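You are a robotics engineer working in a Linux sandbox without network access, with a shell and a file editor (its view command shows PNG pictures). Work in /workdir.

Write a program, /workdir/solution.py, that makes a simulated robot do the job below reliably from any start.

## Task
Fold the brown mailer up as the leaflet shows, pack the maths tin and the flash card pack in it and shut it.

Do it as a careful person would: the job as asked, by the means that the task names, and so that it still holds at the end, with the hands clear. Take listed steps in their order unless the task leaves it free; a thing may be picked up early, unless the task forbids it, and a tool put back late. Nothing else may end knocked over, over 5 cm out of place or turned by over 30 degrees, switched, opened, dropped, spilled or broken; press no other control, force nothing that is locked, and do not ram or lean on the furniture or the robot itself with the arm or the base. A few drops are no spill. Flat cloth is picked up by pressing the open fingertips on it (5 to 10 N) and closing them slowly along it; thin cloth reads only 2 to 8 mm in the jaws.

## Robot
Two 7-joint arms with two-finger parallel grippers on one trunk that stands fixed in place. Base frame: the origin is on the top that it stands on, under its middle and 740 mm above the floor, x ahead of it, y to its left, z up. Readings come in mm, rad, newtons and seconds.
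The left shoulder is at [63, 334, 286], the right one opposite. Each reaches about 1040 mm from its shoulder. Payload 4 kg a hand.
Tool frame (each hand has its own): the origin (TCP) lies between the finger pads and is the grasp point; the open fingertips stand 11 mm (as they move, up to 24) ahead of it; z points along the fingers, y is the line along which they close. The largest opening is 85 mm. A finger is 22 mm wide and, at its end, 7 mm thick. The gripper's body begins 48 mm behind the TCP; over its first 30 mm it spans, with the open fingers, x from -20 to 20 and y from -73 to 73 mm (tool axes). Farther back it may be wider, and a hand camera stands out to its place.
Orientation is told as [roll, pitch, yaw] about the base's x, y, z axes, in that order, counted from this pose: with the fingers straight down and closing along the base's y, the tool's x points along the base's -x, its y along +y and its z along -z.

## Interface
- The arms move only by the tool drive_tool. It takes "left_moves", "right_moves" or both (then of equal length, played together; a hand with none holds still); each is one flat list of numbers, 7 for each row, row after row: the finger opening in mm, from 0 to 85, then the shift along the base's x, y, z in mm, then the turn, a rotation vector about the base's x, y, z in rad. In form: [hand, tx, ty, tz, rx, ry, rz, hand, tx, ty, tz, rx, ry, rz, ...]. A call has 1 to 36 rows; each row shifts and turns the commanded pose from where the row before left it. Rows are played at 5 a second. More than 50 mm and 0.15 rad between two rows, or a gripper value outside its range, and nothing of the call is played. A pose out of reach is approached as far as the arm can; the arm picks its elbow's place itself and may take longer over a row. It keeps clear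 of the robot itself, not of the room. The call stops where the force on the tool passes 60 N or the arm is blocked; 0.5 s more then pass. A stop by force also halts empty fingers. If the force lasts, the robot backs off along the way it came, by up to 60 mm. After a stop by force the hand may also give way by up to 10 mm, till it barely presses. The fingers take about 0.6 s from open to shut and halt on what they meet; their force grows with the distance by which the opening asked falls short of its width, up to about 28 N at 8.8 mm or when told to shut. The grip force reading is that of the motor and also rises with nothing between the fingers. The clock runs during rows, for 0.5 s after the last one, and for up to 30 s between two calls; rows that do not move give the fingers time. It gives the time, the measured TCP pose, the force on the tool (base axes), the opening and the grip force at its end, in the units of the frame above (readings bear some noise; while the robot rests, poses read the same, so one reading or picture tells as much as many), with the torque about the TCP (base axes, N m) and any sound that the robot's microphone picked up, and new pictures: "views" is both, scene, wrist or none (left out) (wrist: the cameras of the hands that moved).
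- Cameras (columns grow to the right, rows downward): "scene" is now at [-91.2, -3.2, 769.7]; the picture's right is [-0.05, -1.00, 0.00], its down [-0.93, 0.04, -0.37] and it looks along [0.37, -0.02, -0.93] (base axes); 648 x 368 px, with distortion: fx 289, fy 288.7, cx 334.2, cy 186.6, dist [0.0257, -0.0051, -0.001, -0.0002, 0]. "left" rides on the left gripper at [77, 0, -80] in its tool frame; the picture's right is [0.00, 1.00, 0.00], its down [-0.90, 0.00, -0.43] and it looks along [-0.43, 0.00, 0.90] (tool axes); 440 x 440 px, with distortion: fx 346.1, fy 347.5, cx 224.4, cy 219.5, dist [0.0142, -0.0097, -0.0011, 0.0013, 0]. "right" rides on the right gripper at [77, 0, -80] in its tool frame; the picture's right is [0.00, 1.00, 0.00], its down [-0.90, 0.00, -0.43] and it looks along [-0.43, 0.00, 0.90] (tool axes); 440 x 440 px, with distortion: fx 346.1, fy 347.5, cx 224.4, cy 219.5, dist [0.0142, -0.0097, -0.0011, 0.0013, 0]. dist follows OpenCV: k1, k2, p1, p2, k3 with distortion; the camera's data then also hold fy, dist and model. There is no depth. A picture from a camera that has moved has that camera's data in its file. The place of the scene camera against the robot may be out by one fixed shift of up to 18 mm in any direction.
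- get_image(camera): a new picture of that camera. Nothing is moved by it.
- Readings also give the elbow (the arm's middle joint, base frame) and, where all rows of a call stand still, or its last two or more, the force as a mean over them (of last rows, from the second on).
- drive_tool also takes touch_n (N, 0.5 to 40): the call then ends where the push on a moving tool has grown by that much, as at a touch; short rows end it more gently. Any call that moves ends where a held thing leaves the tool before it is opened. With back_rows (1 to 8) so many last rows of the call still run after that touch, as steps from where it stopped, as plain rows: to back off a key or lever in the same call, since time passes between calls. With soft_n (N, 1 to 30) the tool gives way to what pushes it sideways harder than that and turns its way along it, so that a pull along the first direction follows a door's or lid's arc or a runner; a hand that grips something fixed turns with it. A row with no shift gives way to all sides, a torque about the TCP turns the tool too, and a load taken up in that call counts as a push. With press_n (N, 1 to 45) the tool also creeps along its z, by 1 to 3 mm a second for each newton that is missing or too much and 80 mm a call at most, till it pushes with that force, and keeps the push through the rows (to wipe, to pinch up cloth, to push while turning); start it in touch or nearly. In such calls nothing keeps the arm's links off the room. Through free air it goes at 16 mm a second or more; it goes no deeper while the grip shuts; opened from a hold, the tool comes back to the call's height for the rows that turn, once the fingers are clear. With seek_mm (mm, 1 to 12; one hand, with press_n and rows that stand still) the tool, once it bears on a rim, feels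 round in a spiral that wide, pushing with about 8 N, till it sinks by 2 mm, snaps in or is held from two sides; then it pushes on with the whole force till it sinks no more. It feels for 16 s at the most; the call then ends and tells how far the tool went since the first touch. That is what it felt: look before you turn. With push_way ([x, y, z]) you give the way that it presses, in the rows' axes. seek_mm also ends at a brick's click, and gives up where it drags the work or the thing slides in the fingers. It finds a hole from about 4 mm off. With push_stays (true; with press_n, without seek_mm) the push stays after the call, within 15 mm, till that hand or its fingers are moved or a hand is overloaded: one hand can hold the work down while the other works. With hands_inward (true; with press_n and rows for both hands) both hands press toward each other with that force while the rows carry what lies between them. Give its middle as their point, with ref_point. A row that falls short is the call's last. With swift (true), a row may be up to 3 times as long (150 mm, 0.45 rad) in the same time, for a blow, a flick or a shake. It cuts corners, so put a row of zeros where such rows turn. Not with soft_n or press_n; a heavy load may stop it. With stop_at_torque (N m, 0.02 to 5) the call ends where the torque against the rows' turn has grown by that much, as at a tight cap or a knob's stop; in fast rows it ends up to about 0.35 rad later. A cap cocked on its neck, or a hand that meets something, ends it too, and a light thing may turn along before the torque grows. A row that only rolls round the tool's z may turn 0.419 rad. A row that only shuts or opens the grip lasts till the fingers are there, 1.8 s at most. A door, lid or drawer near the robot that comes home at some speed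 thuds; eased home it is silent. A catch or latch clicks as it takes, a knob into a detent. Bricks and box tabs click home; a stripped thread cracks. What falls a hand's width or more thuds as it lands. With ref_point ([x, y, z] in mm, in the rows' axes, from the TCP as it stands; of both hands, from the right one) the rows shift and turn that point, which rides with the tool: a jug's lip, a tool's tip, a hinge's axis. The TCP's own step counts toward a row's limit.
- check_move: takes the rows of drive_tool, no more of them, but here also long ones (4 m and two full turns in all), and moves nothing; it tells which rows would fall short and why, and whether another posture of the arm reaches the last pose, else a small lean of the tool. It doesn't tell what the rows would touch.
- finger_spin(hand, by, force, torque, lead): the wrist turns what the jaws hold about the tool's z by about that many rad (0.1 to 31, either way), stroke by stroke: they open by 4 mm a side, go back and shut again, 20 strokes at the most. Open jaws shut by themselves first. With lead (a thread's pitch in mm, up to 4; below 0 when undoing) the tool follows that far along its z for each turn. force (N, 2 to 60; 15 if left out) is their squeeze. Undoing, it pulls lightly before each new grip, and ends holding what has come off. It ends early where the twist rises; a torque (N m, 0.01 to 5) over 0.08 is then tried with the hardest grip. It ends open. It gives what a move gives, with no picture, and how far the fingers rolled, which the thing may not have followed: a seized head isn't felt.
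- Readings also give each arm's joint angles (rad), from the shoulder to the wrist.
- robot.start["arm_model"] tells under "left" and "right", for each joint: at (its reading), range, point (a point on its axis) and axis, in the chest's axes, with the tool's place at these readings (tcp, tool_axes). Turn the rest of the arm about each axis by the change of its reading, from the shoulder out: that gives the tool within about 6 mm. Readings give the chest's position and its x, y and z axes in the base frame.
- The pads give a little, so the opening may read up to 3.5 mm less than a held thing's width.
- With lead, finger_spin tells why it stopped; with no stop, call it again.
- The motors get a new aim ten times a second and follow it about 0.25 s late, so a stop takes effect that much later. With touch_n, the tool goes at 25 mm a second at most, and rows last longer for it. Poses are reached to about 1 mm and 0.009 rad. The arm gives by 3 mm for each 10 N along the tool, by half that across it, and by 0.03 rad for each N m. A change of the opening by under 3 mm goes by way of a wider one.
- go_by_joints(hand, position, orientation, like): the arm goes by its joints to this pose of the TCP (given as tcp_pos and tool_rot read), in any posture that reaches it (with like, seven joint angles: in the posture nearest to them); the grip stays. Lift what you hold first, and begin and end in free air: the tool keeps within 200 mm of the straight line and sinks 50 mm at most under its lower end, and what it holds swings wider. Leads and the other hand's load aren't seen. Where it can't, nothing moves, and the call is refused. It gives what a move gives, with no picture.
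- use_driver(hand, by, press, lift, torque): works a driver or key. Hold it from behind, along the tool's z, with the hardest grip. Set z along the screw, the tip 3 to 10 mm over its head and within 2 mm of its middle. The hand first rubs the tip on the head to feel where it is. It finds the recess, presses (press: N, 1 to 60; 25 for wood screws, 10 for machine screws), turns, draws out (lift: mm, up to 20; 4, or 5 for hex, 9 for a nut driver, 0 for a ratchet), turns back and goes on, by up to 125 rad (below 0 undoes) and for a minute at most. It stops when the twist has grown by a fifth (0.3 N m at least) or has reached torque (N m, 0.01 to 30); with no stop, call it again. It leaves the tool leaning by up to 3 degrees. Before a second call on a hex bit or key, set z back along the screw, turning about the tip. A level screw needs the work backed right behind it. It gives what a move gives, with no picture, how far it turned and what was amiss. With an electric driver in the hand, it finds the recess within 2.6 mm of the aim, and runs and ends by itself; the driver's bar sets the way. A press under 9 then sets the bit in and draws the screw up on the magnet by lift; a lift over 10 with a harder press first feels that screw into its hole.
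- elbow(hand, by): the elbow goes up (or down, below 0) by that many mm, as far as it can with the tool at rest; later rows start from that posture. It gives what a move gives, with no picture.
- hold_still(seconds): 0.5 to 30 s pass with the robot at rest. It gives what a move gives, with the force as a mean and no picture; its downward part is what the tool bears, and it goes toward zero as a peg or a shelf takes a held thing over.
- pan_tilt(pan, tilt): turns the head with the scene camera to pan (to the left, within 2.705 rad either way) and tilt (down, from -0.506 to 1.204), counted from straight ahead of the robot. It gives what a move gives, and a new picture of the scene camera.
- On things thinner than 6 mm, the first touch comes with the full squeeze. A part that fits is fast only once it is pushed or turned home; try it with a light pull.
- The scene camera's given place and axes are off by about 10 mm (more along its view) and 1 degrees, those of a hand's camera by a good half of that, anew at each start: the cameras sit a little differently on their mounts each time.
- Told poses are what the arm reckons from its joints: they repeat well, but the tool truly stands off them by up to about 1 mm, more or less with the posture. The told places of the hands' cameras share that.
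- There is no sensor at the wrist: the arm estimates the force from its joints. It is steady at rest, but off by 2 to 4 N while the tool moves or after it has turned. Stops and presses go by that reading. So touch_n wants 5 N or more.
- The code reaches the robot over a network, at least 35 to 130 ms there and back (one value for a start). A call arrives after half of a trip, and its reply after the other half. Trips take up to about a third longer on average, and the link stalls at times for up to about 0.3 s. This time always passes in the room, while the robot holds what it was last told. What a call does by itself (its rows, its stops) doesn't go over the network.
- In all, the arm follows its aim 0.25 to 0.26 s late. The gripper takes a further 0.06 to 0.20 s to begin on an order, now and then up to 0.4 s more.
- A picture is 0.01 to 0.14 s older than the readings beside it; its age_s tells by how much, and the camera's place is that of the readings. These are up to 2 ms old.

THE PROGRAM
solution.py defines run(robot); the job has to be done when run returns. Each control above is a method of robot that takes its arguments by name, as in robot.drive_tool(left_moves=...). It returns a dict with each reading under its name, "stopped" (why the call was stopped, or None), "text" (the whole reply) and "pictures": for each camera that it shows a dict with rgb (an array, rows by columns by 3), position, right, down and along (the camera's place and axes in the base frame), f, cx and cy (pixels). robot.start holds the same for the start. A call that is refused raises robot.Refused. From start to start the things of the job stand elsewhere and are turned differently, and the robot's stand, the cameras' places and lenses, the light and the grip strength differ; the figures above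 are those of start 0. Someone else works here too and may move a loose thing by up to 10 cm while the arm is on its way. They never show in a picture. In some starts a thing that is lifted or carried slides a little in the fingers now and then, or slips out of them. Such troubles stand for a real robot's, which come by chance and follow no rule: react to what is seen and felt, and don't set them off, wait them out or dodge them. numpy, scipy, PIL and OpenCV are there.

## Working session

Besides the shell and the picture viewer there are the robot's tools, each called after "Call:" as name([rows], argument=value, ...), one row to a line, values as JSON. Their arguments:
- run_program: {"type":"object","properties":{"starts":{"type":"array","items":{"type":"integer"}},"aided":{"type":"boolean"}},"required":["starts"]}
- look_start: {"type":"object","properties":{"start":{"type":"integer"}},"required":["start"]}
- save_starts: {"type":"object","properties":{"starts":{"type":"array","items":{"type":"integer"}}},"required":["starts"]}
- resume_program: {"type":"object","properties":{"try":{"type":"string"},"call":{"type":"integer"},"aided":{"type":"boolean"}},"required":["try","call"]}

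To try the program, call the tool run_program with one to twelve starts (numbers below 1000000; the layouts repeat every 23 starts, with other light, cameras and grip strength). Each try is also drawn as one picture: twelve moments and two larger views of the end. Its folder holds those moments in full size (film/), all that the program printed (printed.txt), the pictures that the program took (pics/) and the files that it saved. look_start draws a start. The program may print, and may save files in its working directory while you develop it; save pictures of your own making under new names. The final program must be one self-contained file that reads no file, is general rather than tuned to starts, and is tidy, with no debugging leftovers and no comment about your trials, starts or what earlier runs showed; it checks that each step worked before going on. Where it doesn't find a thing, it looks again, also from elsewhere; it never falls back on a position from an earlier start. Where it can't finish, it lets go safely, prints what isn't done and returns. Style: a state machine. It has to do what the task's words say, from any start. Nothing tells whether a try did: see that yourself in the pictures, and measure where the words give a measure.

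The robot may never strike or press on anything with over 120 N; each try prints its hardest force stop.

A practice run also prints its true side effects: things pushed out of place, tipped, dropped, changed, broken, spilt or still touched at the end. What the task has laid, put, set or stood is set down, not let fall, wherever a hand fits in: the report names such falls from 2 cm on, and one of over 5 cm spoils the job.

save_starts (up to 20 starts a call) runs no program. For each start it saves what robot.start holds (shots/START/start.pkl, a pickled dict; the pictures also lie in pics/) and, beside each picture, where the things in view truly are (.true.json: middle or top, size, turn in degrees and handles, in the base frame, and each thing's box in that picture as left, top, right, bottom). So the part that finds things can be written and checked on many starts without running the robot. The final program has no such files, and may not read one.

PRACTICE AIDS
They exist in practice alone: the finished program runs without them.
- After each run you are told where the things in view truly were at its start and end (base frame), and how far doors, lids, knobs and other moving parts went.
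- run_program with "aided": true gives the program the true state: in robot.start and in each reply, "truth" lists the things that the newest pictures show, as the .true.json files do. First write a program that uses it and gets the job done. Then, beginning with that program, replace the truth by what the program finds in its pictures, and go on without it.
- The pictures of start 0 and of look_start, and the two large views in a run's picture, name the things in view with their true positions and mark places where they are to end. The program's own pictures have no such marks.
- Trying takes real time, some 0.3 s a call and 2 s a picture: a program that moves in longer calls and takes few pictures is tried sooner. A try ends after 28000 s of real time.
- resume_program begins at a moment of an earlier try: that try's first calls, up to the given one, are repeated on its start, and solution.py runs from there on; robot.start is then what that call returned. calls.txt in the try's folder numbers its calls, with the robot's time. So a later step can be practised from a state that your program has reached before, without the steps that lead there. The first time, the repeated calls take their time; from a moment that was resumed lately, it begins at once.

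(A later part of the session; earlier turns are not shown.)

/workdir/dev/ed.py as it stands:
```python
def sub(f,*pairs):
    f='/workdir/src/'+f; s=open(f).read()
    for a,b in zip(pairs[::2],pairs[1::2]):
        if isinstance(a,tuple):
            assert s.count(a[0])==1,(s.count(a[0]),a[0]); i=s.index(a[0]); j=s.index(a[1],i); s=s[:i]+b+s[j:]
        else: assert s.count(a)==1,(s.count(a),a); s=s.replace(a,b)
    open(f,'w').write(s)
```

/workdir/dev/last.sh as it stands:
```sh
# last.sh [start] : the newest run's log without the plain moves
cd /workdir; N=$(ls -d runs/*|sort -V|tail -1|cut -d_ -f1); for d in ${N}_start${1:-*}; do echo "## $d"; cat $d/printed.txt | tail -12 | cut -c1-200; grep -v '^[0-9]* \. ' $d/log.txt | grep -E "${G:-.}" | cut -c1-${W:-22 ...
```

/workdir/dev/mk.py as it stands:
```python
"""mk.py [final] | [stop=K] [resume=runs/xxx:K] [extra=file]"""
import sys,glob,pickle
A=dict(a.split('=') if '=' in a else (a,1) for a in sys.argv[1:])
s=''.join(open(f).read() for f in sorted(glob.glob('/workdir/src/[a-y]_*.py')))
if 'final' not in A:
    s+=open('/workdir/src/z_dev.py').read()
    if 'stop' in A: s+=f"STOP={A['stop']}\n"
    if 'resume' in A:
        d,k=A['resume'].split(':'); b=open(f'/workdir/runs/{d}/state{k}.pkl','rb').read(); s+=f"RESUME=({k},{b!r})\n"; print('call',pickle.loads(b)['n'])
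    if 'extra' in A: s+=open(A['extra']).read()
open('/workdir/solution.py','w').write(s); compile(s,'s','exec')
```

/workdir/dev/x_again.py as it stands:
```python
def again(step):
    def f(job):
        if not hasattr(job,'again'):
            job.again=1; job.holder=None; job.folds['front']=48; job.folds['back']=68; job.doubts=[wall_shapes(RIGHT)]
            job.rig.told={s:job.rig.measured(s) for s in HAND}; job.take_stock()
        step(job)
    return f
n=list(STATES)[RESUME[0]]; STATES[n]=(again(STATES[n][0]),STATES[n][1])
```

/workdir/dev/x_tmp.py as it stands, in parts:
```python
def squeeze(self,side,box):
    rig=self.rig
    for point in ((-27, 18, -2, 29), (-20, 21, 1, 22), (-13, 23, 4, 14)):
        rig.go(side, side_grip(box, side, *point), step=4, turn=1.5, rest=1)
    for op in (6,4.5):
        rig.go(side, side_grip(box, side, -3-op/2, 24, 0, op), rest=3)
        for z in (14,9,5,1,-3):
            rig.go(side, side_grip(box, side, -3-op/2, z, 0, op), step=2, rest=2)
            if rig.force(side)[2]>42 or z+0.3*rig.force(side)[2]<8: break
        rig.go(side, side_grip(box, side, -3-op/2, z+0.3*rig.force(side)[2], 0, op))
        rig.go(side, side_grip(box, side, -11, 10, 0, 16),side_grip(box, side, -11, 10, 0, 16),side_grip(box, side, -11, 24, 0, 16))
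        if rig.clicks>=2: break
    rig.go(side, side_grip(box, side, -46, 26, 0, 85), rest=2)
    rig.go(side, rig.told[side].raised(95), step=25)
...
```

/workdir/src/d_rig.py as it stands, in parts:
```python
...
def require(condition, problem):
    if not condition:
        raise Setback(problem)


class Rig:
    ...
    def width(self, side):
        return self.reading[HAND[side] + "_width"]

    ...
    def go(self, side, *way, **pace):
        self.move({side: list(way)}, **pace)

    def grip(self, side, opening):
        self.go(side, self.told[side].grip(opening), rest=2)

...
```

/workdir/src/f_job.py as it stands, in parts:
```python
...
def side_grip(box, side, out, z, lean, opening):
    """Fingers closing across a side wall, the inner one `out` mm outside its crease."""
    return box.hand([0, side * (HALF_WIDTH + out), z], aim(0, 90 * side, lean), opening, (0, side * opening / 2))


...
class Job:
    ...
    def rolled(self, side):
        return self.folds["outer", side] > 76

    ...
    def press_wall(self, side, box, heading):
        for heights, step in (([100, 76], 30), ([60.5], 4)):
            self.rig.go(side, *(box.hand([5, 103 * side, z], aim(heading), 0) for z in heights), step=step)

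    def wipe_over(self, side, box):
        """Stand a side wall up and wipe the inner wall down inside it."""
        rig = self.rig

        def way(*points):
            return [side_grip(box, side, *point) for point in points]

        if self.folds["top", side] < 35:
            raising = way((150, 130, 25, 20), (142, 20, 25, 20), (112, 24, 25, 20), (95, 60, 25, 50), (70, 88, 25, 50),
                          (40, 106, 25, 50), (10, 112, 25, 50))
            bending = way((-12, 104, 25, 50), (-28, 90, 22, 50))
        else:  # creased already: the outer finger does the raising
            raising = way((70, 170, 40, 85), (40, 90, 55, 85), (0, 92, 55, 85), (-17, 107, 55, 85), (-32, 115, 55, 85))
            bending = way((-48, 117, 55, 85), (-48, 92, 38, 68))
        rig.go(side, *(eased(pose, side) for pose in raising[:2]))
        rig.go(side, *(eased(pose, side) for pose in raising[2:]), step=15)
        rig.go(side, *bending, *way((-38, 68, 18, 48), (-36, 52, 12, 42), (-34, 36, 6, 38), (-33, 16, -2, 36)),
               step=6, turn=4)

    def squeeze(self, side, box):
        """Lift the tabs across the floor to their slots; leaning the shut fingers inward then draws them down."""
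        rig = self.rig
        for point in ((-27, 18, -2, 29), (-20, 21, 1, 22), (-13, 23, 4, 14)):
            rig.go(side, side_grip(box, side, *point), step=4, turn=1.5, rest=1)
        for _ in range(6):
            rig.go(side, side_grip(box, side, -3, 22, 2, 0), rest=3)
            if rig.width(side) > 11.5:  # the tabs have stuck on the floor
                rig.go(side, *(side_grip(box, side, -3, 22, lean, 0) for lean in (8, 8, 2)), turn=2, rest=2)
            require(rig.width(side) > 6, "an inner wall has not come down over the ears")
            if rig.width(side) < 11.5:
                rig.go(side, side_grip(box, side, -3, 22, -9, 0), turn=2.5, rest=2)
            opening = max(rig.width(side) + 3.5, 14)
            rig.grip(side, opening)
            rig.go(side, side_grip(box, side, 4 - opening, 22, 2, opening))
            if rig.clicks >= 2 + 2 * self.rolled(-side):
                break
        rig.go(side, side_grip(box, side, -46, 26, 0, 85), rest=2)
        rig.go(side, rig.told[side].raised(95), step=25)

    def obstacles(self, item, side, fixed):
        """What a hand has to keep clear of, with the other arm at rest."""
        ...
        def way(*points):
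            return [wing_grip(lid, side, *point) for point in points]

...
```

Call:
resume_program(try="065_start24", call=184, aided=true)

```text
start 24: the program ran to its end; ended at 458 s after 95 calls; force stops 0; side effects: none; picture: runs/073_start24/film.png
truly, at the start (base frame, mm): brown mailer middle [222.0, -74.0, 2.0], turned 107.0 degrees; maths tin middle [261.0, -404.0, 9.0], turned -168.0 degrees; brown mailer inside top [218.0, -75.0, 3.0], turned 107.0 degrees; flash card pack middle [247.0, 367.0, 9.0], turned 128.0 degrees; brown mailer right front ear middle [275.0, 83.0, 2.0], turned to -0.0 degrees (shut 90.0, open 0.0); brown mailer front wall middle [315.0, -46.0, 2.0], turned to 0.0 degrees (shut 90.0, open 0.0); brown mailer left front ear middle [353.0, -175.0, 2.0], turned to -0.0 degrees (shut 90.0, open 0.0); brown mailer left inner wall middle [282.0, -274.0, 2.0], turned to 0.0 degrees (shut 90.0, open 0.0); brown mailer right outer wall middle [181.0, 60.0, 2.0], turned to 0.0 degrees (shut 90.0, open 0.0); brown mailer right wall top middle [171.0, 93.0, 2.0], turned to 0.0 degrees (shut 90.0, open 0.0); brown mailer left wall top middle [272.0, -241.0, 2.0], turned to 0.0 degrees (shut 90.0, open 0.0); brown mailer right inner wall middle [161.0, 126.0, 2.0], turned to 0.0 degrees (shut 90.0, open 0.0); brown mailer left outer wall middle [262.0, -208.0, 2.0], turned to 0.0 degrees (shut 90.0, open 0.0)
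truly, at the end (base frame, mm): brown mailer middle [232.0, -24.0, 2.0], turned 104.0 degrees; maths tin middle [261.0, -404.0, 9.0], turned -168.0 degrees; brown mailer inside top [228.0, -25.0, 3.0], turned 104.0 degrees; flash card pack middle [247.0, 367.0, 9.0], turned 128.0 degrees; brown mailer tuck flap middle [95.0, -59.0, 209.0], turned to -0.1 degrees (shut 90.0, open 0.0); brown mailer right lid wing middle [96.0, 66.0, 123.0], turned to -0.9 degrees (shut 90.0, open 0.0); brown mailer left lid wing middle [156.0, -168.0, 124.0], turned to 1.0 degrees (shut 90.0, open 0.0); brown mailer left inner wall middle [262.0, -141.0, 74.0], turned to 59.5 degrees (shut 90.0, open 0.0); brown mailer lid middle [126.0, -51.0, 122.0], turned to -1.3 degrees (shut 90.0, open 0.0); brown mailer left wall top middle [269.0, -167.0, 55.0], turned to 36.8 degrees (shut 90.0, open 0.0); brown mailer right inner wall middle [184.0, 167.0, 50.0], turned to 0.9 degrees (shut 90.0, open 0.0); brown mailer right front ear middle [266.0, 97.0, 44.0], turned to 82.1 degrees (shut 90.0, open 0.0); brown mailer right back ear middle [158.0, 72.0, 40.0], turned to 78.1 degrees (shut 90.0, open 0.0); brown mailer left front ear middle [320.0, -115.0, 44.0], turned to 80.7 degrees (shut 90.0, open 0.0); brown mailer left back ear middle [213.0, -143.0, 40.0], turned to 79.6 degrees (shut 90.0, open 0.0); brown mailer right wall top middle [191.0, 138.0, 33.0], turned to 0.8 degrees (shut 90.0, open 0.0)
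truly, parts that move: brown mailer right front ear turns from 90 (shut) to 0 (open) degrees: -0 at the start, -0 to 86.1 on the way, 82.1 at the end; brown mailer front wall turns from 90 (shut) to 0 (open) degrees: 0 at the start, 0 to 90 on the way, 51.5 at the end; brown mailer left front ear turns from 90 (shut) to 0 (open) degrees: -0 at the start, -0 to 90 on the way, 80.7 at the end; brown mailer left inner wall turns from 90 (shut) to 0 (open) degrees: 0 at the start, 0 to 118.6 on the way, 59.5 at the end; brown mailer right outer wall turns from 90 (shut) to 0 (open) degrees: 0 at the start, 0 to 31.1 on the way, 26.7 at the end; brown mailer right wall top turns from 90 (shut) to 0 (open) degrees: 0 at the start, 0 to 1 on the way, 0.8 at the end; brown mailer left wall top turns from 90 (shut) to 0 (open) degrees: 0 at the start, 0 to 78.6 on the way, 36.8 at the end; brown mailer right inner wall turns from 90 (shut) to 0 (open) degrees: 0 at the start, 0 to 1.1 on the way, 0.9 at the end
Could not roll the right wall: the tabs have not clicked home
Not done: roll the right wall, roll the left wall, pack the maths tin, pack the flash cards, fold the right wing, fold the left wing and the tuck flap, shut the lid
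```

```bash
cd /workdir; G='FOOT' W=130 sh dev/last.sh | sed 's/| H.*cl/cl/; s/ f .*(/(/' | head -32
```

```text
## runs/073_start24
Could not roll the right wall: the tabs have not clicked home
Not done: roll the right wall, roll the left wall, pack the maths tin, pack the flash cards, fold the right wing, fold the left wing and the tuck flap, shut the lid
FOOT sque 29 o 90.4 t 56.6 i 103 v -26.6 z 10.3 w 27.4 F 2,-2,-1 cl 0('tilt 0', '229,-10,2,10
FOOT sque 22 o 89.1 t 57.8 i 107 v -21.6 z 9.1 w 22.6 F 0,1,0 cl 0('tilt 0', '230,-10,2,105')
FOOT sque 14 o 90.0 t 60.0 i 115 v -10.7 z 6.6 w 12.9 F 2,0,0 cl 0('tilt 0', '229,-10,2,105')
FOOT sque 6 o 90.4 t 61.1 i 119 v -6.3 z 6.2 w 9.2 F 0,1,-1 cl 0('tilt 1', '229,-10,3,105')
FOOT sque 6 o 90.3 t 62.2 i 118 v -6.4 z 6.1 w 9.2 F -2,-2,15 cl 0('tilt 0', '229,-10,2,105')
FOOT sque 6 o 90.2 t 64.7 i 115 v -6.4 z 5.9 w 9.2 F 0,-2,16 cl 0('tilt 0', '229,-10,2,105')
FOOT sque 6 o 90.1 t 66.4 i 114 v -6.3 z 5.7 w 9.2 F 0,-2,16 cl 0('tilt 0', '229,-10,2,105')
FOOT sque 6 o 90.1 t 67.8 i 112 v -6.3 z 5.6 w 9.2 F 0,-1,16 cl 0('tilt 0', '229,-10,2,105')
FOOT sque 6 o 90.1 t 68.1 i 112 v -6.3 z 5.5 w 9.2 F 2,2,4 cl 0('tilt 0', '229,-10,2,105')
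FOOT sque 16 o 90.0 t 62.6 i 113 v -10.3 z 6.3 w 15.9 F 0,1,-3 cl 0('tilt 2', '229,-11,5,105'
FOOT sque 4 o 90.2 t 63.5 i 116 v -6.3 z 6.0 w 9.2 F 0,1,-1 cl 0('tilt 2', '229,-12,4,105')
FOOT sque 4 o 90.2 t 64.4 i 116 v -6.3 z 5.9 w 9.2 F -1,-2,12 cl 0('tilt 0', '229,-11,2,105'
FOOT sque 4 o 90.2 t 66.0 i 114 v -6.3 z 5.7 w 9.2 F -2,-3,26 cl 0('tilt 0', '229,-11,2,105'
FOOT sque 4 o 90.0 t 68.6 i 111 v -6.3 z 5.5 w 9.2 F -1,-2,24 cl 0('tilt 0', '229,-11,2,105'
FOOT sque 4 o 90.0 t 70.7 i 109 v -6.3 z 5.2 w 9.2 F 0,-3,24 cl 0('tilt 0', '229,-11,2,105')
FOOT sque 4 o 89.9 t 72.6 i 108 v -6.3 z 5.0 w 9.2 F -1,-3,24 cl 0('tilt 0', '229,-11,2,105'
FOOT sque 4 o 89.9 t 72.9 i 107 v -6.3 z 5.0 w 9.2 F 1,-1,6 cl 0('tilt 0', '229,-11,2,105')
FOOT sque 16 o 89.9 t 70.8 i 108 v -7.5 z 5.3 w 16.3 F 0,-1,-1 cl 0('tilt 1', '229,-11,3,104'
FOOT sque 85 o 89.9 t 70.7 i 108 v -7.5 z 5.3 w 85.1 F 0,-1,0 cl 0('tilt 1', '229,-11,3,104')
FOOT sque 85 o 89.9 t 70.7 i 108 v -7.5 z 5.3 w 85.1 F 0,0,0 cl 0('tilt 1', '229,-11,3,104')
```

```bash
cd /workdir/dev; cp ../src/f_job.py f_job_lean.py; python3 - <<'E'
from ed import sub
sub('f_job.py',('    def squeeze(self, side, box):','        rig.go(side, side_grip(box, side, -46, 26, 0, 85), rest=2)'),
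'''    def squeeze(self, side, box):
        """Lift the tabs across the floor to their slots, and stroke the wall downward to draw them in."""
        rig = self.rig

        def astride(z, opening, lean=0):
            return side_grip(box, side, -3 - opening / 2, z, lean, opening)

        for point in ((-27, 18, -2, 29), (-20, 21, 1, 22), (-13, 23, 4, 14)):
            rig.go(side, side_grip(box, side, *point), step=4, turn=1.5, rest=1)
        for _ in range(4):
            rig.go(side, astride(23, 0, 2), rest=3)
            if rig.width(side) > 11.5:  # the tabs have stuck on the floor
                rig.go(side, *(astride(23, 0, lean) for lean in (8, 8, 0)), turn=2, rest=2)
            require(rig.width(side) > 6, "an inner wall has not come down over the ears")
            if rig.width(side) < 12:
                rig.go(side, *(astride(z, 3.2) for z in (23, -2, 7)), step=2)
                rig.go(side, astride(8, 16), rest=2)
            rig.go(side, astride(23, 16), rest=1)
            if rig.clicks >= 2 + 2 * self.rolled(-side):
                break
''','([60.5], 4)','([58.5], 4)')
E
cat x_f2.py x_again.py > x_tmp.py;  python3 mk.py resume=065_start24:8 stop=8 extra=x_tmp.py
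```

```text
call 130
```

Call:
resume_program(try="065_start24", call=184, aided=true)

```text
start 24: the program ran to its end; ended at 466 s after 97 calls; force stops 0; side effects: none; picture: runs/074_start24/film.png
truly, at the start (base frame, mm): brown mailer middle [222.0, -74.0, 2.0], turned 107.0 degrees; maths tin middle [261.0, -404.0, 9.0], turned -168.0 degrees; brown mailer inside top [218.0, -75.0, 3.0], turned 107.0 degrees; flash card pack middle [247.0, 367.0, 9.0], turned 128.0 degrees; brown mailer right front ear middle [275.0, 83.0, 2.0], turned to -0.0 degrees (shut 90.0, open 0.0); brown mailer front wall middle [315.0, -46.0, 2.0], turned to 0.0 degrees (shut 90.0, open 0.0); brown mailer left front ear middle [353.0, -175.0, 2.0], turned to -0.0 degrees (shut 90.0, open 0.0); brown mailer left inner wall middle [282.0, -274.0, 2.0], turned to 0.0 degrees (shut 90.0, open 0.0); brown mailer right outer wall middle [181.0, 60.0, 2.0], turned to 0.0 degrees (shut 90.0, open 0.0); brown mailer right wall top middle [171.0, 93.0, 2.0], turned to 0.0 degrees (shut 90.0, open 0.0); brown mailer left wall top middle [272.0, -241.0, 2.0], turned to 0.0 degrees (shut 90.0, open 0.0); brown mailer right inner wall middle [161.0, 126.0, 2.0], turned to 0.0 degrees (shut 90.0, open 0.0); brown mailer left outer wall middle [262.0, -208.0, 2.0], turned to 0.0 degrees (shut 90.0, open 0.0)
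truly, at the end (base frame, mm): brown mailer middle [234.0, -48.0, 2.0], turned 104.0 degrees; maths tin middle [261.0, -404.0, 9.0], turned -168.0 degrees; brown mailer inside top [230.0, -49.0, 3.0], turned 104.0 degrees; flash card pack middle [247.0, 367.0, 9.0], turned 128.0 degrees; brown mailer tuck flap middle [89.0, -83.0, 206.0], turned to -0.1 degrees (shut 90.0, open 0.0); brown mailer right lid wing middle [94.0, 42.0, 122.0], turned to -1.0 degrees (shut 90.0, open 0.0); brown mailer left lid wing middle [152.0, -192.0, 122.0], turned to 1.0 degrees (shut 90.0, open 0.0); brown mailer lid middle [124.0, -75.0, 120.0], turned to -1.0 degrees (shut 90.0, open 0.0); brown mailer left inner wall middle [263.0, -166.0, 73.0], turned to 63.6 degrees (shut 90.0, open 0.0); brown mailer right inner wall middle [188.0, 143.0, 51.0], turned to 0.9 degrees (shut 90.0, open 0.0); brown mailer left wall top middle [270.0, -192.0, 54.0], turned to 34.7 degrees (shut 90.0, open 0.0); brown mailer left front ear middle [321.0, -139.0, 44.0], turned to 82.4 degrees (shut 90.0, open 0.0); brown mailer right front ear middle [269.0, 81.0, 42.0], turned to 67.4 degrees (shut 90.0, open 0.0); brown mailer right back ear middle [157.0, 53.0, 40.0], turned to 67.9 degrees (shut 90.0, open 0.0); brown mailer right wall top middle [195.0, 114.0, 34.0], turned to 0.8 degrees (shut 90.0, open 0.0); brown mailer left back ear middle [212.0, -167.0, 40.0], turned to 79.4 degrees (shut 90.0, open 0.0)
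truly, parts that move: brown mailer right front ear turns from 90 (shut) to 0 (open) degrees: -0 at the start, -0 to 86.5 on the way, 67.4 at the end; brown mailer front wall turns from 90 (shut) to 0 (open) degrees: 0 at the start, 0 to 89.6 on the way, 51.4 at the end; brown mailer left front ear turns from 90 (shut) to 0 (open) degrees: -0 at the start, -0 to 90 on the way, 82.4 at the end; brown mailer left inner wall turns from 90 (shut) to 0 (open) degrees: 0 at the start, 0 to 118.6 on the way, 63.6 at the end; brown mailer right outer wall turns from 90 (shut) to 0 (open) degrees: 0 at the start, 0 to 30.9 on the way, 27 at the end; brown mailer right wall top turns from 90 (shut) to 0 (open) degrees: 0 at the start, 0 to 1 on the way, 0.8 at the end; brown mailer left wall top turns from 90 (shut) to 0 (open) degrees: 0 at the start, 0 to 68.9 on the way, 34.7 at the end; brown mailer right inner wall turns from 90 (shut) to 0 (open) degrees: 0 at the start, 0 to 1.1 on the way, 0.9 at the end
Could not roll the right wall: the mailer is not to be seen in the shape that it should have
Not done: roll the right wall, roll the left wall, pack the maths tin, pack the flash cards, fold the right wing, fold the left wing and the tuck flap, shut the lid
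```

```bash
cd /workdir; G='FOOT' W=130 sh dev/last.sh | sed 's/| H.*cl/cl/; s/ f .*(/(/' | head -32; cd dev; python3 mk.py resume=065_start17:8 stop=9 extra=x_f2.py
```

```text
## runs/074_start24
Could not roll the right wall: the mailer is not to be seen in the shape that it should have
Not done: roll the right wall, roll the left wall, pack the maths tin, pack the flash cards, fold the right wing, fold the left wing and the tuck flap, shut the lid
FOOT sque 29 o 90.4 t 56.3 i 103 v -26.8 z 10.4 w 27.8 F 1,-3,0 cl 0('tilt 0', '230,-11,2,105
FOOT sque 22 o 89.2 t 57.8 i 108 v -20.6 z 8.8 w 21.8 F -1,1,0 cl 0('tilt 0', '230,-10,2,105'
FOOT sque 14 o 90.0 t 59.4 i 116 v -11.1 z 6.7 w 14.4 F -1,3,-1 cl 0('tilt 1', '230,-10,3,105
FOOT sque 0 o 90.3 t 61.1 i 119 v -6.3 z 6.3 w 9.6 F 0,4,0 cl 0('tilt 0', '230,-12,2,105')
FOOT sque 3 o 90.1 t 66.7 i 113 v -6.4 z 5.7 w 9.2 F 1,0,4 cl 0('tilt 0', '230,-12,2,105')
FOOT sque 16 o 89.9 t 64.5 i 112 v -10.1 z 6.1 w 16.3 F 0,0,0 cl 0('tilt 0', '230,-12,2,105'
FOOT sque 16 o 90.0 t 62.7 i 113 v -10.2 z 6.3 w 16.3 F 1,1,-2 cl 0('tilt 2', '230,-12,6,105'
FOOT sque 0 o 90.2 t 64.0 i 116 v -6.3 z 6.0 w 10.4 F 0,2,0 cl 0('tilt 2', '231,-14,5,105')
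FOOT sque 3 o 90.1 t 67.5 i 112 v -6.3 z 5.6 w 9.2 F 2,-1,2 cl 0('tilt 0', '230,-12,2,105')
FOOT sque 16 o 89.8 t 65.3 i 111 v -10.3 z 6.0 w 16.3 F 0,1,0 cl 0('tilt 0', '230,-12,2,105'
FOOT sque 16 o 89.9 t 63.2 i 112 v -11.0 z 6.3 w 16.3 F 0,1,-2 cl 0('tilt 2', '230,-13,5,105'
FOOT sque 0 o 90.2 t 64.2 i 116 v -6.4 z 5.9 w 10.4 F 0,5,0 cl 0('tilt 1', '230,-14,4,105')
FOOT sque 3 o 90.0 t 68.9 i 111 v -6.3 z 5.4 w 9.2 F 3,0,2 cl 0('tilt 0', '229,-13,2,105')
FOOT sque 16 o 89.8 t 65.7 i 110 v -10.4 z 6.0 w 16.6 F 1,1,1 cl 0('tilt 0', '229,-13,2,105')
FOOT sque 16 o 89.9 t 63.3 i 112 v -10.9 z 6.3 w 16.6 F 1,1,-2 cl 0('tilt 2', '229,-13,6,105'
FOOT sque 0 o 90.2 t 64.0 i 116 v -6.3 z 6.0 w 10.4 F -1,1,-1 cl 0('tilt 2', '230,-14,6,105'
FOOT sque 3 o 90.1 t 66.8 i 113 v -6.3 z 5.7 w 9.2 F 2,-1,2 cl 0('tilt 0', '229,-12,2,105')
FOOT sque 16 o 89.9 t 64.7 i 112 v -9.5 z 6.0 w 16.6 F 0,1,2 cl 0('tilt 0', '229,-12,2,105')
FOOT sque 16 o 90.0 t 62.9 i 113 v -9.9 z 6.2 w 16.3 F 0,1,-1 cl 0('tilt 2', '229,-12,5,105')
FOOT sque 85 o 85.0 t 48.8 i 87 v -44.4 z 28.1 w 85.1 F 0,0,3 cl 0('tilt 0', '229,-12,2,105')
FOOT sque 85 o 54.6 t 34.5 i 64 v -16.7 z 85.7 w 85.1 F 0,-1,-1 cl 0('tilt 22', '236,-41,42,10
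call 148
```

Call:
resume_program(try="065_start17", call=148, aided=true)

```text
start 17: the program ran to its end; ended at 414 s after 102 calls; force stops 0; side effects: none; picture: runs/075_start17/film.png
truly, at the start (base frame, mm): brown mailer middle [199.0, 106.0, 2.0], turned 112.0 degrees; maths tin middle [172.0, -207.0, 9.0], turned -49.0 degrees; brown mailer inside top [195.0, 105.0, 3.0], turned 112.0 degrees; flash card pack middle [20.0, 466.0, 9.0], turned 25.0 degrees; brown mailer left front ear middle [338.0, 17.0, 2.0], turned to -0.0 degrees (shut 90.0, open 0.0); brown mailer front wall middle [290.0, 142.0, 2.0], turned to 0.0 degrees (shut 90.0, open 0.0); brown mailer left outer wall middle [250.0, -24.0, 2.0], turned to 0.0 degrees (shut 90.0, open 0.0); brown mailer left wall top middle [263.0, -56.0, 2.0], turned to 0.0 degrees (shut 90.0, open 0.0); brown mailer left inner wall middle [276.0, -88.0, 2.0], turned to 0.0 degrees (shut 90.0, open 0.0); brown mailer left back ear middle [159.0, -55.0, 2.0], turned to 0.0 degrees (shut 90.0, open 0.0); brown mailer right front ear middle [239.0, 267.0, 2.0], turned to -0.0 degrees (shut 90.0, open 0.0); brown mailer back wall middle [108.0, 70.0, 2.0], turned to -0.0 degrees (shut 90.0, open 0.0); brown mailer right outer wall middle [147.0, 237.0, 2.0], turned to 0.0 degrees (shut 90.0, open 0.0); brown mailer right wall top middle [134.0, 269.0, 2.0], turned to 0.0 degrees (shut 90.0, open 0.0); brown mailer left lid wing middle [61.0, -78.0, 2.0], turned to 0.0 degrees (shut 90.0, open 0.0); brown mailer right back ear middle [59.0, 196.0, 2.0], turned to 0.0 degrees (shut 90.0, open 0.0)
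truly, at the end (base frame, mm): brown mailer middle [229.0, 8.0, 2.0], turned 75.0 degrees; maths tin middle [206.0, -520.0, 9.0], turned -180.0 degrees; brown mailer inside top [225.0, 9.0, 3.0], turned 75.0 degrees; flash card pack middle [20.0, 466.0, 9.0], turned 25.0 degrees; brown mailer right wall top middle [256.0, 110.0, 65.0], turned to 88.8 degrees (shut 90.0, open 0.0); brown mailer right lid wing middle [191.0, 143.0, 131.0], turned to -1.0 degrees (shut 90.0, open 0.0); brown mailer right front ear middle [295.0, 99.0, 34.0], turned to 89.5 degrees (shut 90.0, open 0.0); brown mailer right outer wall middle [257.0, 113.0, 33.0], turned to 89.5 degrees (shut 90.0, open 0.0); brown mailer right inner wall middle [255.0, 106.0, 34.0], turned to 90.6 degrees (shut 90.0, open 0.0); brown mailer left front ear middle [240.0, -104.0, 34.0], turned to 89.5 degrees (shut 90.0, open 0.0); brown mailer left wall top middle [202.0, -93.0, 65.0], turned to 89.8 degrees (shut 90.0, open 0.0); brown mailer left outer wall middle [201.0, -97.0, 33.0], turned to 89.5 degrees (shut 90.0, open 0.0); brown mailer front wall middle [296.0, -10.0, 33.0], turned to 84.7 degrees (shut 90.0, open 0.0); brown mailer left lid wing middle [129.0, -90.0, 131.0], turned to 1.1 degrees (shut 90.0, open 0.0); brown mailer tuck flap middle [155.0, 28.0, 222.0], turned to -0.8 degrees (shut 90.0, open 0.0); brown mailer lid middle [160.0, 27.0, 129.0], turned to -0.6 degrees (shut 90.0, open 0.0)
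truly, parts that move: brown mailer left front ear turns from 90 (shut) to 0 (open) degrees: -0 at the start, -0 to 90 on the way, 89.5 at the end; brown mailer front wall turns from 90 (shut) to 0 (open) degrees: 0 at the start, 0 to 91.1 on the way, 84.7 at the end; brown mailer left outer wall turns from 90 (shut) to 0 (open) degrees: 0 at the start, 0 to 90.4 on the way, 89.5 at the end; brown mailer left wall top turns from 90 (shut) to 0 (open) degrees: 0 at the start, 0 to 99.1 on the way, 89.8 at the end; brown mailer left inner wall turns from 90 (shut) to 0 (open) degrees: 0 at the start, 0 to 109.6 on the way, 90.3 at the end; brown mailer left back ear turns from 90 (shut) to 0 (open) degrees: 0 at the start, 0 to 90 on the way, 90 at the end; brown mailer right front ear turns from 90 (shut) to 0 (open) degrees: -0 at the start, -0 to 90.7 on the way, 89.5 at the end; brown mailer back wall turns from 90 (shut) to 0 (open) degrees: -0 at the start, -0 to 89.1 on the way, 88 at the end
The mailer is folded, packed and shut.
```

```bash
cd /workdir; G='FOOT|LOOK|!!' W=130 sh dev/last.sh | sed 's/| H.*cl/cl/; s/ f .*(/(/' | head -42
```

```text
## runs/075_start17
The mailer is folded, packed and shut.
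151 LOOK 2 0.96 228,-9,15 err -2,-1,0 front=89/89 back=65/64 feL=82/85 beL=82/79 oL=39/38 feR=82/85 beR=81/80 oR=37/37
158 LOOK 2 0.81 231,-7,15 err 0,1,0 front=92/91 back=88/88 feL=82/86 beL=82/81 oL=28/25 feR=82/86 beR=83 oR=37
FOOT sque 29 o 90.4 t 99.0 i 60 v -28.3 z 5.7 w 27.6 F 3,-7,1 cl 0('tilt 0', '230,-7,2,105')
FOOT sque 22 o 89.0 t 90.4 i 74 v -23.3 z 5.7 w 24.7 F 3,-6,2 cl 0('tilt 0', '230,-7,2,105')
FOOT sque 14 o 89.1 t 80.0 i 89 v -18.5 z 5.7 w 18.5 F 0,-5,0 cl 0('tilt 0', '230,-7,2,105')
FOOT sque 0 o 90.0 t 70.5 i 110 v -6.3 z 5.3 w 9.6 F 2,-6,6 cl 0('tilt 0', '230,-8,2,105')
FOOT sque 3 o 90.0 t 82.9 i 98 v -6.3 z 3.8 w 9.1 F 2,-8,9 cl 2('tilt 0', '230,-8,2,105')
FOOT sque 16 o 89.6 t 82.8 i 96 v -7.5 z 3.9 w 16.3 F 1,-5,-2 cl 2('tilt 0', '230,-8,2,105')
FOOT sque 16 o 89.6 t 82.8 i 96 v -7.5 z 3.9 w 16.3 F 2,-5,-2 cl 2('tilt 0', '230,-8,2,105')
FOOT sque 85 o 89.6 t 82.8 i 96 v -7.6 z 3.9 w 85.2 F 2,-4,-1 cl 2('tilt 0', '230,-8,2,105')
FOOT sque 85 o 89.6 t 82.8 i 96 v -7.6 z 3.9 w 85.2 F 2,-4,-1 cl 2('tilt 0', '230,-8,2,105')
190 LOOK 2 0.85 228,-5,15 err -2,3,0 front=89 back=90 feL=82/87 beL=82/82 oL=31/26 feR=90/90 beR=90/90 oR=88/90 tR=81/83 iR=98/96
193 !! roll_wall:1177 stopped in row 3 (left hand): the held thing left the tool; th
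199 LOOK 1 0.97 230,-7,16 err -1,2,1 front=86/84 back=88/89 feL=83/82 beL=82/83 oL=31/27 feR=90/90 beR=90 oR=86 tR=81/89 iR=98
205 LOOK 2 0.98 227,8,-15 err -1,1,0 front=88/89 back=89/89 feL=82/82 beL=82/82 oL=30/26 feR=85/90 beR=90 oR=88/90 tR=80/89 iR=98/
212 LOOK 2 0.81 228,7,-15 err 0,0,0 front=88/85 back=87/89 feL=82/82 beL=83 oL=29 feR=90/90 beR=90/90 oR=88/90 tR=81/89 iR=98/90
FOOT sque 29 o 90.0 t 93.0 i 66 v -28.3 z 6.6 w 28.1 F 1,1,-1 cl 2('tilt 0', '228,7,2,75')
FOOT sque 22 o 89.0 t 87.8 i 77 v -22.3 z 5.7 w 22.3 F -2,-2,-3 cl 2('tilt 1', '229,7,3,75')
FOOT sque 14 o 89.3 t 73.3 i 99 v -14.3 z 5.6 w 15.6 F 1,2,-2 cl 2('tilt 1', '229,7,3,75')
FOOT sque 0 o 89.8 t 75.6 i 105 v -6.4 z 4.7 w 10.1 F 2,0,-4 cl 2('tilt 1', '229,8,3,75')
FOOT sque 3 o 90.0 t 82.2 i 98 v -6.3 z 3.9 w 9.1 F 1,4,10 cl 4('tilt 0', '229,8,2,75')
FOOT sque 16 o 89.6 t 82.0 i 97 v -7.4 z 4.0 w 16.3 F 1,1,0 cl 4('tilt 0', '229,8,2,75')
FOOT sque 16 o 89.6 t 82.0 i 97 v -7.4 z 4.0 w 16.3 F 2,0,0 cl 4('tilt 0', '229,8,2,75')
FOOT sque 85 o 89.6 t 82.0 i 97 v -7.4 z 4.0 w 85.2 F 1,1,0 cl 4('tilt 0', '229,8,2,75')
FOOT sque 85 o 89.6 t 82.0 i 97 v -7.4 z 4.0 w 85.2 F 2,1,-1 cl 4('tilt 0', '229,8,2,75')
244 LOOK 2 0.84 229,8,-15 err 0,0,0 front=86/85 back=88 feL=85/90 beL=90/90 oL=89/90 tL=81/82 iL=98/97 feR=90/90 beR=90 oR=88/90 t
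```

```bash
cd /workdir/dev; python3 - <<'E'
from ed import sub
sub('f_job.py',('        for _ in range(4):\n            rig.go(side, astride(23, 0, 2)','            if rig.clicks >= 2 + 2'),
'''        for top in (23, 32, 40, 40):
            rig.go(side, astride(top, 14, 2), astride(top, 0, 2), step=10, rest=3)
            if rig.width(side) > 11.5:  # the tabs have stuck on the floor
                rig.go(side, *(astride(top, 0, lean) for lean in (8, 8, 0)), turn=2, rest=2)
            require(rig.width(side) > 6, "an inner wall has not come down over the ears")
            if rig.width(side) < 12:
                rig.go(side, *(astride(z, 4) for z in (top, -3, 4)), step=1.2)
            rig.grip(side, max(rig.width(side) + 4, 17))
''')
E
cat x_f2.py x_again.py > x_tmp.py;  python3 mk.py resume=065_start24:8 stop=8 extra=x_tmp.py
```

```text
call 130
```

Call:
resume_program(try="065_start24", call=184, aided=true)

```text
start 24: the program ran to its end; ended at 495 s after 97 calls; force stops 0; side effects: none; picture: runs/076_start24/film.png
truly, at the start (base frame, mm): brown mailer middle [222.0, -74.0, 2.0], turned 107.0 degrees; maths tin middle [261.0, -404.0, 9.0], turned -168.0 degrees; brown mailer inside top [218.0, -75.0, 3.0], turned 107.0 degrees; flash card pack middle [247.0, 367.0, 9.0], turned 128.0 degrees; brown mailer right front ear middle [275.0, 83.0, 2.0], turned to -0.0 degrees (shut 90.0, open 0.0); brown mailer front wall middle [315.0, -46.0, 2.0], turned to 0.0 degrees (shut 90.0, open 0.0); brown mailer left front ear middle [353.0, -175.0, 2.0], turned to -0.0 degrees (shut 90.0, open 0.0); brown mailer left inner wall middle [282.0, -274.0, 2.0], turned to 0.0 degrees (shut 90.0, open 0.0); brown mailer right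 outer wall middle [181.0, 60.0, 2.0], turned to 0.0 degrees (shut 90.0, open 0.0); brown mailer right wall top middle [171.0, 93.0, 2.0], turned to 0.0 degrees (shut 90.0, open 0.0); brown mailer left wall top middle [272.0, -241.0, 2.0], turned to 0.0 degrees (shut 90.0, open 0.0); brown mailer right inner wall middle [161.0, 126.0, 2.0], turned to 0.0 degrees (shut 90.0, open 0.0); brown mailer left outer wall middle [262.0, -208.0, 2.0], turned to 0.0 degrees (shut 90.0, open 0.0)
truly, at the end (base frame, mm): brown mailer middle [231.0, -39.0, 2.0], turned 103.0 degrees; maths tin middle [261.0, -404.0, 9.0], turned -168.0 degrees; brown mailer inside top [228.0, -40.0, 3.0], turned 103.0 degrees; flash card pack middle [247.0, 367.0, 9.0], turned 128.0 degrees; brown mailer tuck flap middle [86.0, -72.0, 206.0], turned to -0.1 degrees (shut 90.0, open 0.0); brown mailer right lid wing middle [93.0, 53.0, 122.0], turned to -1.0 degrees (shut 90.0, open 0.0); brown mailer left lid wing middle [147.0, -182.0, 122.0], turned to 1.0 degrees (shut 90.0, open 0.0); brown mailer left inner wall middle [259.0, -158.0, 72.0], turned to 64.8 degrees (shut 90.0, open 0.0); brown mailer lid middle [121.0, -64.0, 120.0], turned to -1.1 degrees (shut 90.0, open 0.0); brown mailer right inner wall middle [187.0, 153.0, 50.0], turned to 0.9 degrees (shut 90.0, open 0.0); brown mailer left wall top middle [265.0, -184.0, 54.0], turned to 34.6 degrees (shut 90.0, open 0.0); brown mailer left front ear middle [316.0, -131.0, 44.0], turned to 82.4 degrees (shut 90.0, open 0.0); brown mailer right back ear middle [157.0, 61.0, 40.0], turned to 72.8 degrees (shut 90.0, open 0.0); brown mailer right front ear middle [267.0, 88.0, 43.0], turned to 70.4 degrees (shut 90.0, open 0.0);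 brown mailer right wall top middle [194.0, 124.0, 33.0], turned to 0.8 degrees (shut 90.0, open 0.0); brown mailer left back ear middle [207.0, -157.0, 40.0], turned to 79.4 degrees (shut 90.0, open 0.0)
truly, parts that move: brown mailer right front ear turns from 90 (shut) to 0 (open) degrees: -0 at the start, -0 to 89.6 on the way, 70.4 at the end; brown mailer front wall turns from 90 (shut) to 0 (open) degrees: 0 at the start, 0 to 89.8 on the way, 51.5 at the end; brown mailer left front ear turns from 90 (shut) to 0 (open) degrees: -0 at the start, -0 to 90 on the way, 82.4 at the end; brown mailer left inner wall turns from 90 (shut) to 0 (open) degrees: 0 at the start, 0 to 119.6 on the way, 64.8 at the end; brown mailer right outer wall turns from 90 (shut) to 0 (open) degrees: 0 at the start, 0 to 31 on the way, 26.4 at the end; brown mailer right wall top turns from 90 (shut) to 0 (open) degrees: 0 at the start, 0 to 1 on the way, 0.8 at the end; brown mailer left wall top turns from 90 (shut) to 0 (open) degrees: 0 at the start, 0 to 69.6 on the way, 34.6 at the end; brown mailer right inner wall turns from 90 (shut) to 0 (open) degrees: 0 at the start, 0 to 1.1 on the way, 0.9 at the end
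Could not roll the right wall: the mailer is not to be seen in the shape that it should have
Not done: roll the right wall, roll the left wall, pack the maths tin, pack the flash cards, fold the right wing, fold the left wing and the tuck flap, shut the lid
```

```bash
cd /workdir; G='FOOT' W=130 sh dev/last.sh | sed 's/| H.*cl/cl/; s/ f .*(/(/' | head -32
```

```text
## runs/076_start24
Could not roll the right wall: the mailer is not to be seen in the shape that it should have
Not done: roll the right wall, roll the left wall, pack the maths tin, pack the flash cards, fold the right wing, fold the left wing and the tuck flap, shut the lid
FOOT sque 29 o 88.6 t 56.3 i 104 v -26.0 z 11.1 w 28.9 F -1,1,-1 cl 0('tilt 0', '229,-8,2,105
FOOT sque 22 o 89.3 t 56.2 i 110 v -19.6 z 8.7 w 21.8 F -1,2,0 cl 0('tilt 0', '229,-8,2,105')
FOOT sque 14 o 90.1 t 59.5 i 116 v -10.7 z 6.6 w 14.4 F 0,3,-2 cl 0('tilt 1', '228,-8,3,105')
FOOT sque 0 o 90.3 t 61.1 i 119 v -6.3 z 6.3 w 9.6 F 0,5,0 cl 0('tilt 0', '230,-11,2,105')
FOOT sque 4 o 90.1 t 68.0 i 112 v -6.3 z 5.5 w 9.2 F 1,0,6 cl 0('tilt 0', '229,-11,2,105')
FOOT sque 17 o 89.8 t 65.1 i 111 v -10.6 z 6.1 w 17.8 F 0,0,1 cl 0('tilt 0', '229,-11,2,105'
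FOOT sque 0 o 90.2 t 63.3 i 116 v -6.3 z 6.0 w 13.3 F 0,-1,-2 cl 0('tilt 6', '231,-15,14,105')
FOOT sque 0 o 90.2 t 63.2 i 117 v -6.3 z 6.0 w 11.8 F 1,-3,0 cl 0('tilt 6', '230,-15,13,105')
FOOT sque 4 o 90.0 t 68.6 i 112 v -6.2 z 5.5 w 9.2 F 1,-3,9 cl 0('tilt 0', '229,-10,2,105')
FOOT sque 17 o 90.0 t 64.6 i 113 v -9.1 z 6.0 w 17.8 F 0,2,2 cl 0('tilt 0', '229,-10,2,105')
FOOT sque 0 o 90.3 t 61.5 i 118 v -6.3 z 6.2 w 12.9 F -1,1,-1 cl 0('tilt 5', '231,-15,11,105')
FOOT sque 0 o 90.3 t 61.9 i 118 v -6.4 z 6.2 w 11.5 F -1,-4,0 cl 0('tilt 5', '231,-15,11,105')
FOOT sque 4 o 90.0 t 69.6 i 110 v -6.4 z 5.4 w 9.2 F 2,-3,2 cl 0('tilt 0', '230,-11,2,105')
FOOT sque 17 o 89.8 t 65.7 i 110 v -10.7 z 6.0 w 17.8 F 0,1,0 cl 0('tilt 0', '230,-11,2,105')
FOOT sque 0 o 90.4 t 59.9 i 120 v -6.5 z 6.4 w 11.8 F 0,-1,-2 cl 0('tilt 5', '231,-15,10,105')
FOOT sque 0 o 90.3 t 60.9 i 119 v -6.4 z 6.3 w 11.5 F 0,-4,-1 cl 0('tilt 5', '231,-15,11,105'
FOOT sque 4 o 90.1 t 68.0 i 112 v -6.3 z 5.5 w 9.2 F 2,-5,7 cl 0('tilt 0', '230,-11,2,105')
FOOT sque 17 o 89.9 t 63.7 i 113 v -10.0 z 6.2 w 17.8 F 0,0,2 cl 0('tilt 0', '230,-11,2,105')
FOOT sque 85 o 84.7 t 46.5 i 89 v -44.8 z 29.4 w 85.1 F 0,0,-1 cl 0('tilt 0', '230,-11,2,105'
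FOOT sque 85 o 53.4 t 39.1 i 72 v -20.6 z 73.1 w 84.7 F 1,-1,0 cl 0('tilt 20', '235,-35,38,105
```

```bash
cd /workdir/dev; python3 - <<'E'
from ed import sub
sub('f_job.py',('        for top in (23, 32, 40, 40):','        rig.go(side, side_grip(box, side, -46, 26, 0, 85), rest=2)'),
'''        for _ in range(4):
            rig.go(side, astride(23, 14, 2), astride(23, 0, 2), step=10, rest=3)
            if rig.width(side) > 11.5:  # the tabs have stuck on the floor
                rig.go(side, *(astride(23, 0, lean) for lean in (8, 8, 0)), turn=2, rest=2)
            require(rig.width(side) > 6, "an inner wall has not come down over the ears")
            if rig.width(side) < 12:
                rig.go(side, *(astride(z, 4.5) for z in (23, -3, 3)), step=1.5)
                if rig.clicks < clicks:  # leaning the shut fingers inward draws the inner wall down further
                    rig.go(side, astride(3, 0), astride(3, 0), astride(4, 0, -10), turn=2, rest=4)
            rig.grip(side, max(rig.width(side) + 4, 17))
            if rig.clicks >= clicks:
                break
''','''draw them in."""
        rig = self.rig
''','''draw them in."""
        rig, clicks = self.rig, 2 + 2 * self.rolled(-side)
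''')
E
cat x_f2.py x_again.py > x_tmp.py;  python3 mk.py resume=065_start24:8 stop=8 extra=x_tmp.py
```

```text
call 130
```

Call:
resume_program(try="065_start24", call=184, aided=true)

```text
start 24: the program ran to its end; ended at 478 s after 99 calls; force stops 0; side effects: none; picture: runs/077_start24/film.png
truly, at the start (base frame, mm): brown mailer middle [222.0, -74.0, 2.0], turned 107.0 degrees; maths tin middle [261.0, -404.0, 9.0], turned -168.0 degrees; brown mailer inside top [218.0, -75.0, 3.0], turned 107.0 degrees; flash card pack middle [247.0, 367.0, 9.0], turned 128.0 degrees; brown mailer right front ear middle [275.0, 83.0, 2.0], turned to -0.0 degrees (shut 90.0, open 0.0); brown mailer front wall middle [315.0, -46.0, 2.0], turned to 0.0 degrees (shut 90.0, open 0.0); brown mailer left front ear middle [353.0, -175.0, 2.0], turned to -0.0 degrees (shut 90.0, open 0.0); brown mailer left inner wall middle [282.0, -274.0, 2.0], turned to 0.0 degrees (shut 90.0, open 0.0); brown mailer right outer wall middle [181.0, 60.0, 2.0], turned to 0.0 degrees (shut 90.0, open 0.0); brown mailer right wall top middle [171.0, 93.0, 2.0], turned to 0.0 degrees (shut 90.0, open 0.0); brown mailer left wall top middle [272.0, -241.0, 2.0], turned to 0.0 degrees (shut 90.0, open 0.0); brown mailer right inner wall middle [161.0, 126.0, 2.0], turned to 0.0 degrees (shut 90.0, open 0.0); brown mailer left outer wall middle [262.0, -208.0, 2.0], turned to 0.0 degrees (shut 90.0, open 0.0)
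truly, at the end (base frame, mm): brown mailer middle [235.0, -47.0, 2.0], turned 104.0 degrees; maths tin middle [261.0, -404.0, 9.0], turned -168.0 degrees; brown mailer inside top [231.0, -48.0, 3.0], turned 104.0 degrees; flash card pack middle [247.0, 367.0, 9.0], turned 128.0 degrees; brown mailer tuck flap middle [88.0, -84.0, 205.0], turned to -0.1 degrees (shut 90.0, open 0.0); brown mailer right lid wing middle [93.0, 42.0, 121.0], turned to -1.0 degrees (shut 90.0, open 0.0); brown mailer left lid wing middle [152.0, -192.0, 121.0], turned to 1.0 degrees (shut 90.0, open 0.0); brown mailer lid middle [123.0, -75.0, 120.0], turned to -1.0 degrees (shut 90.0, open 0.0); brown mailer left inner wall middle [264.0, -166.0, 72.0], turned to 64.5 degrees (shut 90.0, open 0.0); brown mailer right inner wall middle [188.0, 141.0, 55.0], turned to 0.9 degrees (shut 90.0, open 0.0); brown mailer left wall top middle [271.0, -192.0, 54.0], turned to 35.1 degrees (shut 90.0, open 0.0); brown mailer right wall top middle [195.0, 113.0, 36.0], turned to 0.8 degrees (shut 90.0, open 0.0); brown mailer left front ear middle [321.0, -138.0, 44.0], turned to 82.5 degrees (shut 90.0, open 0.0); brown mailer right front ear middle [269.0, 81.0, 42.0], turned to 67.2 degrees (shut 90.0, open 0.0); brown mailer right back ear middle [158.0, 51.0, 40.0], turned to 73.0 degrees (shut 90.0, open 0.0); brown mailer left back ear middle [212.0, -167.0, 41.0], turned to 79.4 degrees (shut 90.0, open 0.0)
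truly, parts that move: brown mailer right front ear turns from 90 (shut) to 0 (open) degrees: -0 at the start, -0 to 88.3 on the way, 67.2 at the end; brown mailer front wall turns from 90 (shut) to 0 (open) degrees: 0 at the start, 0 to 89.9 on the way, 51.5 at the end; brown mailer left front ear turns from 90 (shut) to 0 (open) degrees: -0 at the start, -0 to 90.1 on the way, 82.5 at the end; brown mailer left inner wall turns from 90 (shut) to 0 (open) degrees: 0 at the start, 0 to 118.8 on the way, 64.5 at the end; brown mailer right outer wall turns from 90 (shut) to 0 (open) degrees: 0 at the start, 0 to 30.8 on the way, 29.5 at the end; brown mailer right wall top turns from 90 (shut) to 0 (open) degrees: 0 at the start, 0 to 1 on the way, 0.8 at the end; brown mailer left wall top turns from 90 (shut) to 0 (open) degrees: 0 at the start, 0 to 69 on the way, 35.1 at the end; brown mailer right inner wall turns from 90 (shut) to 0 (open) degrees: 0 at the start, 0 to 1.1 on the way, 0.9 at the end
Could not roll the right wall: the mailer is not to be seen in the shape that it should have
Not done: roll the right wall, roll the left wall, pack the maths tin, pack the flash cards, fold the right wing, fold the left wing and the tuck flap, shut the lid
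```

```bash
cd /workdir; G='FOOT' W=130 sh dev/last.sh | sed 's/| H.*cl/cl/; s/ f .*(/(/' | head -32
```

```text
## runs/077_start24
Could not roll the right wall: the mailer is not to be seen in the shape that it should have
Not done: roll the right wall, roll the left wall, pack the maths tin, pack the flash cards, fold the right wing, fold the left wing and the tuck flap, shut the lid
FOOT sque 29 o 90.4 t 56.9 i 103 v -26.1 z 10.1 w 26.6 F -1,-1,0 cl 0('tilt 0', '230,-12,2,10
FOOT sque 22 o 89.0 t 56.1 i 107 v -22.5 z 9.7 w 21.8 F 0,1,-1 cl 0('tilt 0', '231,-12,2,105'
FOOT sque 14 o 89.8 t 58.7 i 114 v -13.4 z 7.1 w 14.4 F -2,0,-3 cl 0('tilt 1', '231,-12,3,105
FOOT sque 0 o 90.3 t 61.0 i 119 v -6.4 z 6.3 w 9.6 F -1,3,1 cl 0('tilt 0', '231,-13,2,105')
FOOT sque 4 o 90.1 t 66.2 i 114 v -6.3 z 5.7 w 9.2 F 0,-3,10 cl 0('tilt 0', '231,-13,2,105')
FOOT sque 0 o 90.4 t 68.2 i 112 v -6.4 z 5.5 w 14.1 F 3,-9,8 cl 0('tilt 1', '230,-11,3,105')
FOOT sque 18 o 90.4 t 64.8 i 115 v -6.4 z 5.9 w 18.1 F 3,-4,5 cl 0('tilt 0', '230,-10,2,104')
FOOT sque 0 o 90.3 t 60.8 i 119 v -6.4 z 6.3 w 10.4 F -1,4,-6 cl 0('tilt 2', '230,-15,5,104')
FOOT sque 4 o 90.2 t 65.9 i 114 v -6.3 z 5.8 w 9.2 F 1,-5,6 cl 0('tilt 0', '231,-14,2,105')
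FOOT sque 0 o 90.4 t 67.9 i 112 v -6.3 z 5.5 w 14.1 F 3,-9,9 cl 0('tilt 1', '230,-11,3,105')
FOOT sque 18 o 90.4 t 61.9 i 116 v -8.4 z 6.2 w 19.6 F 2,-4,4 cl 0('tilt 0', '230,-11,2,105')
FOOT sque 0 o 90.3 t 60.9 i 119 v -6.3 z 6.3 w 10.0 F 0,3,-6 cl 0('tilt 2', '231,-15,5,105')
FOOT sque 4 o 90.3 t 66.1 i 114 v -6.4 z 5.7 w 9.2 F 2,-5,7 cl 0('tilt 0', '231,-14,2,105')
FOOT sque 0 o 90.4 t 68.2 i 112 v -6.4 z 5.5 w 14.4 F 2,-10,8 cl 0('tilt 1', '230,-11,3,105')
FOOT sque 18 o 90.4 t 61.4 i 116 v -8.3 z 6.2 w 20.0 F 2,-5,4 cl 0('tilt 0', '230,-11,2,105')
FOOT sque 0 o 90.3 t 62.5 i 117 v -6.4 z 6.1 w 10.0 F -2,4,0 cl 0('tilt 1', '230,-14,4,105')
FOOT sque 4 o 90.1 t 67.2 i 113 v -6.4 z 5.6 w 9.2 F 2,-3,5 cl 0('tilt 0', '231,-13,2,105')
FOOT sque 0 o 90.4 t 69.0 i 111 v -6.4 z 5.4 w 14.1 F 3,-10,9 cl 0('tilt 1', '230,-11,3,105')
FOOT sque 18 o 90.4 t 65.6 i 112 v -8.6 z 5.8 w 20.0 F 2,-4,2 cl 0('tilt 0', '230,-11,2,105')
FOOT sque 85 o 84.6 t 45.7 i 89 v -44.8 z 29.8 w 85.1 F 0,3,-3 cl 0('tilt 1', '230,-12,4,105'
FOOT sque 85 o 52.3 t 35.1 i 65 v -14.1 z 84.8 w 85.1 F 0,-1,-2 cl 0('tilt 22', '237,-40,42,10
```

```bash
cd /workdir/dev; python3 - <<'E'
from ed import sub
sub('f_job.py','''                if rig.clicks < clicks:  # leaning the shut fingers inward draws the inner wall down further
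                    rig.go(side, astride(3, 0), astride(3, 0), astride(4, 0, -10), turn=2, rest=4)
''','','rig, clicks = self.rig, 2 + 2 * self.rolled(-side)','rig = self.rig','rig.clicks >= clicks:','rig.clicks >= 2 + 2 * self.rolled(-side):',
'''        else:  # creased already: the outer finger does the raising
''','''        else:  # creased already: the outer finger does the raising, the inner one sharpens the upper crease
''',
'''            bending = way((-48, 117, 55, 85), (-48, 92, 38, 68))
''','''            bending = way((-48, 117, 55, 85), *[(-5, 58, 55, 11)] * 10, (-48, 117, 55, 85), (-48, 92, 38, 68))
''')
E
cat x_f2.py x_again.py > x_tmp.py;  python3 mk.py resume=065_start24:8 stop=8 extra=x_tmp.py
```

```text
call 130
```

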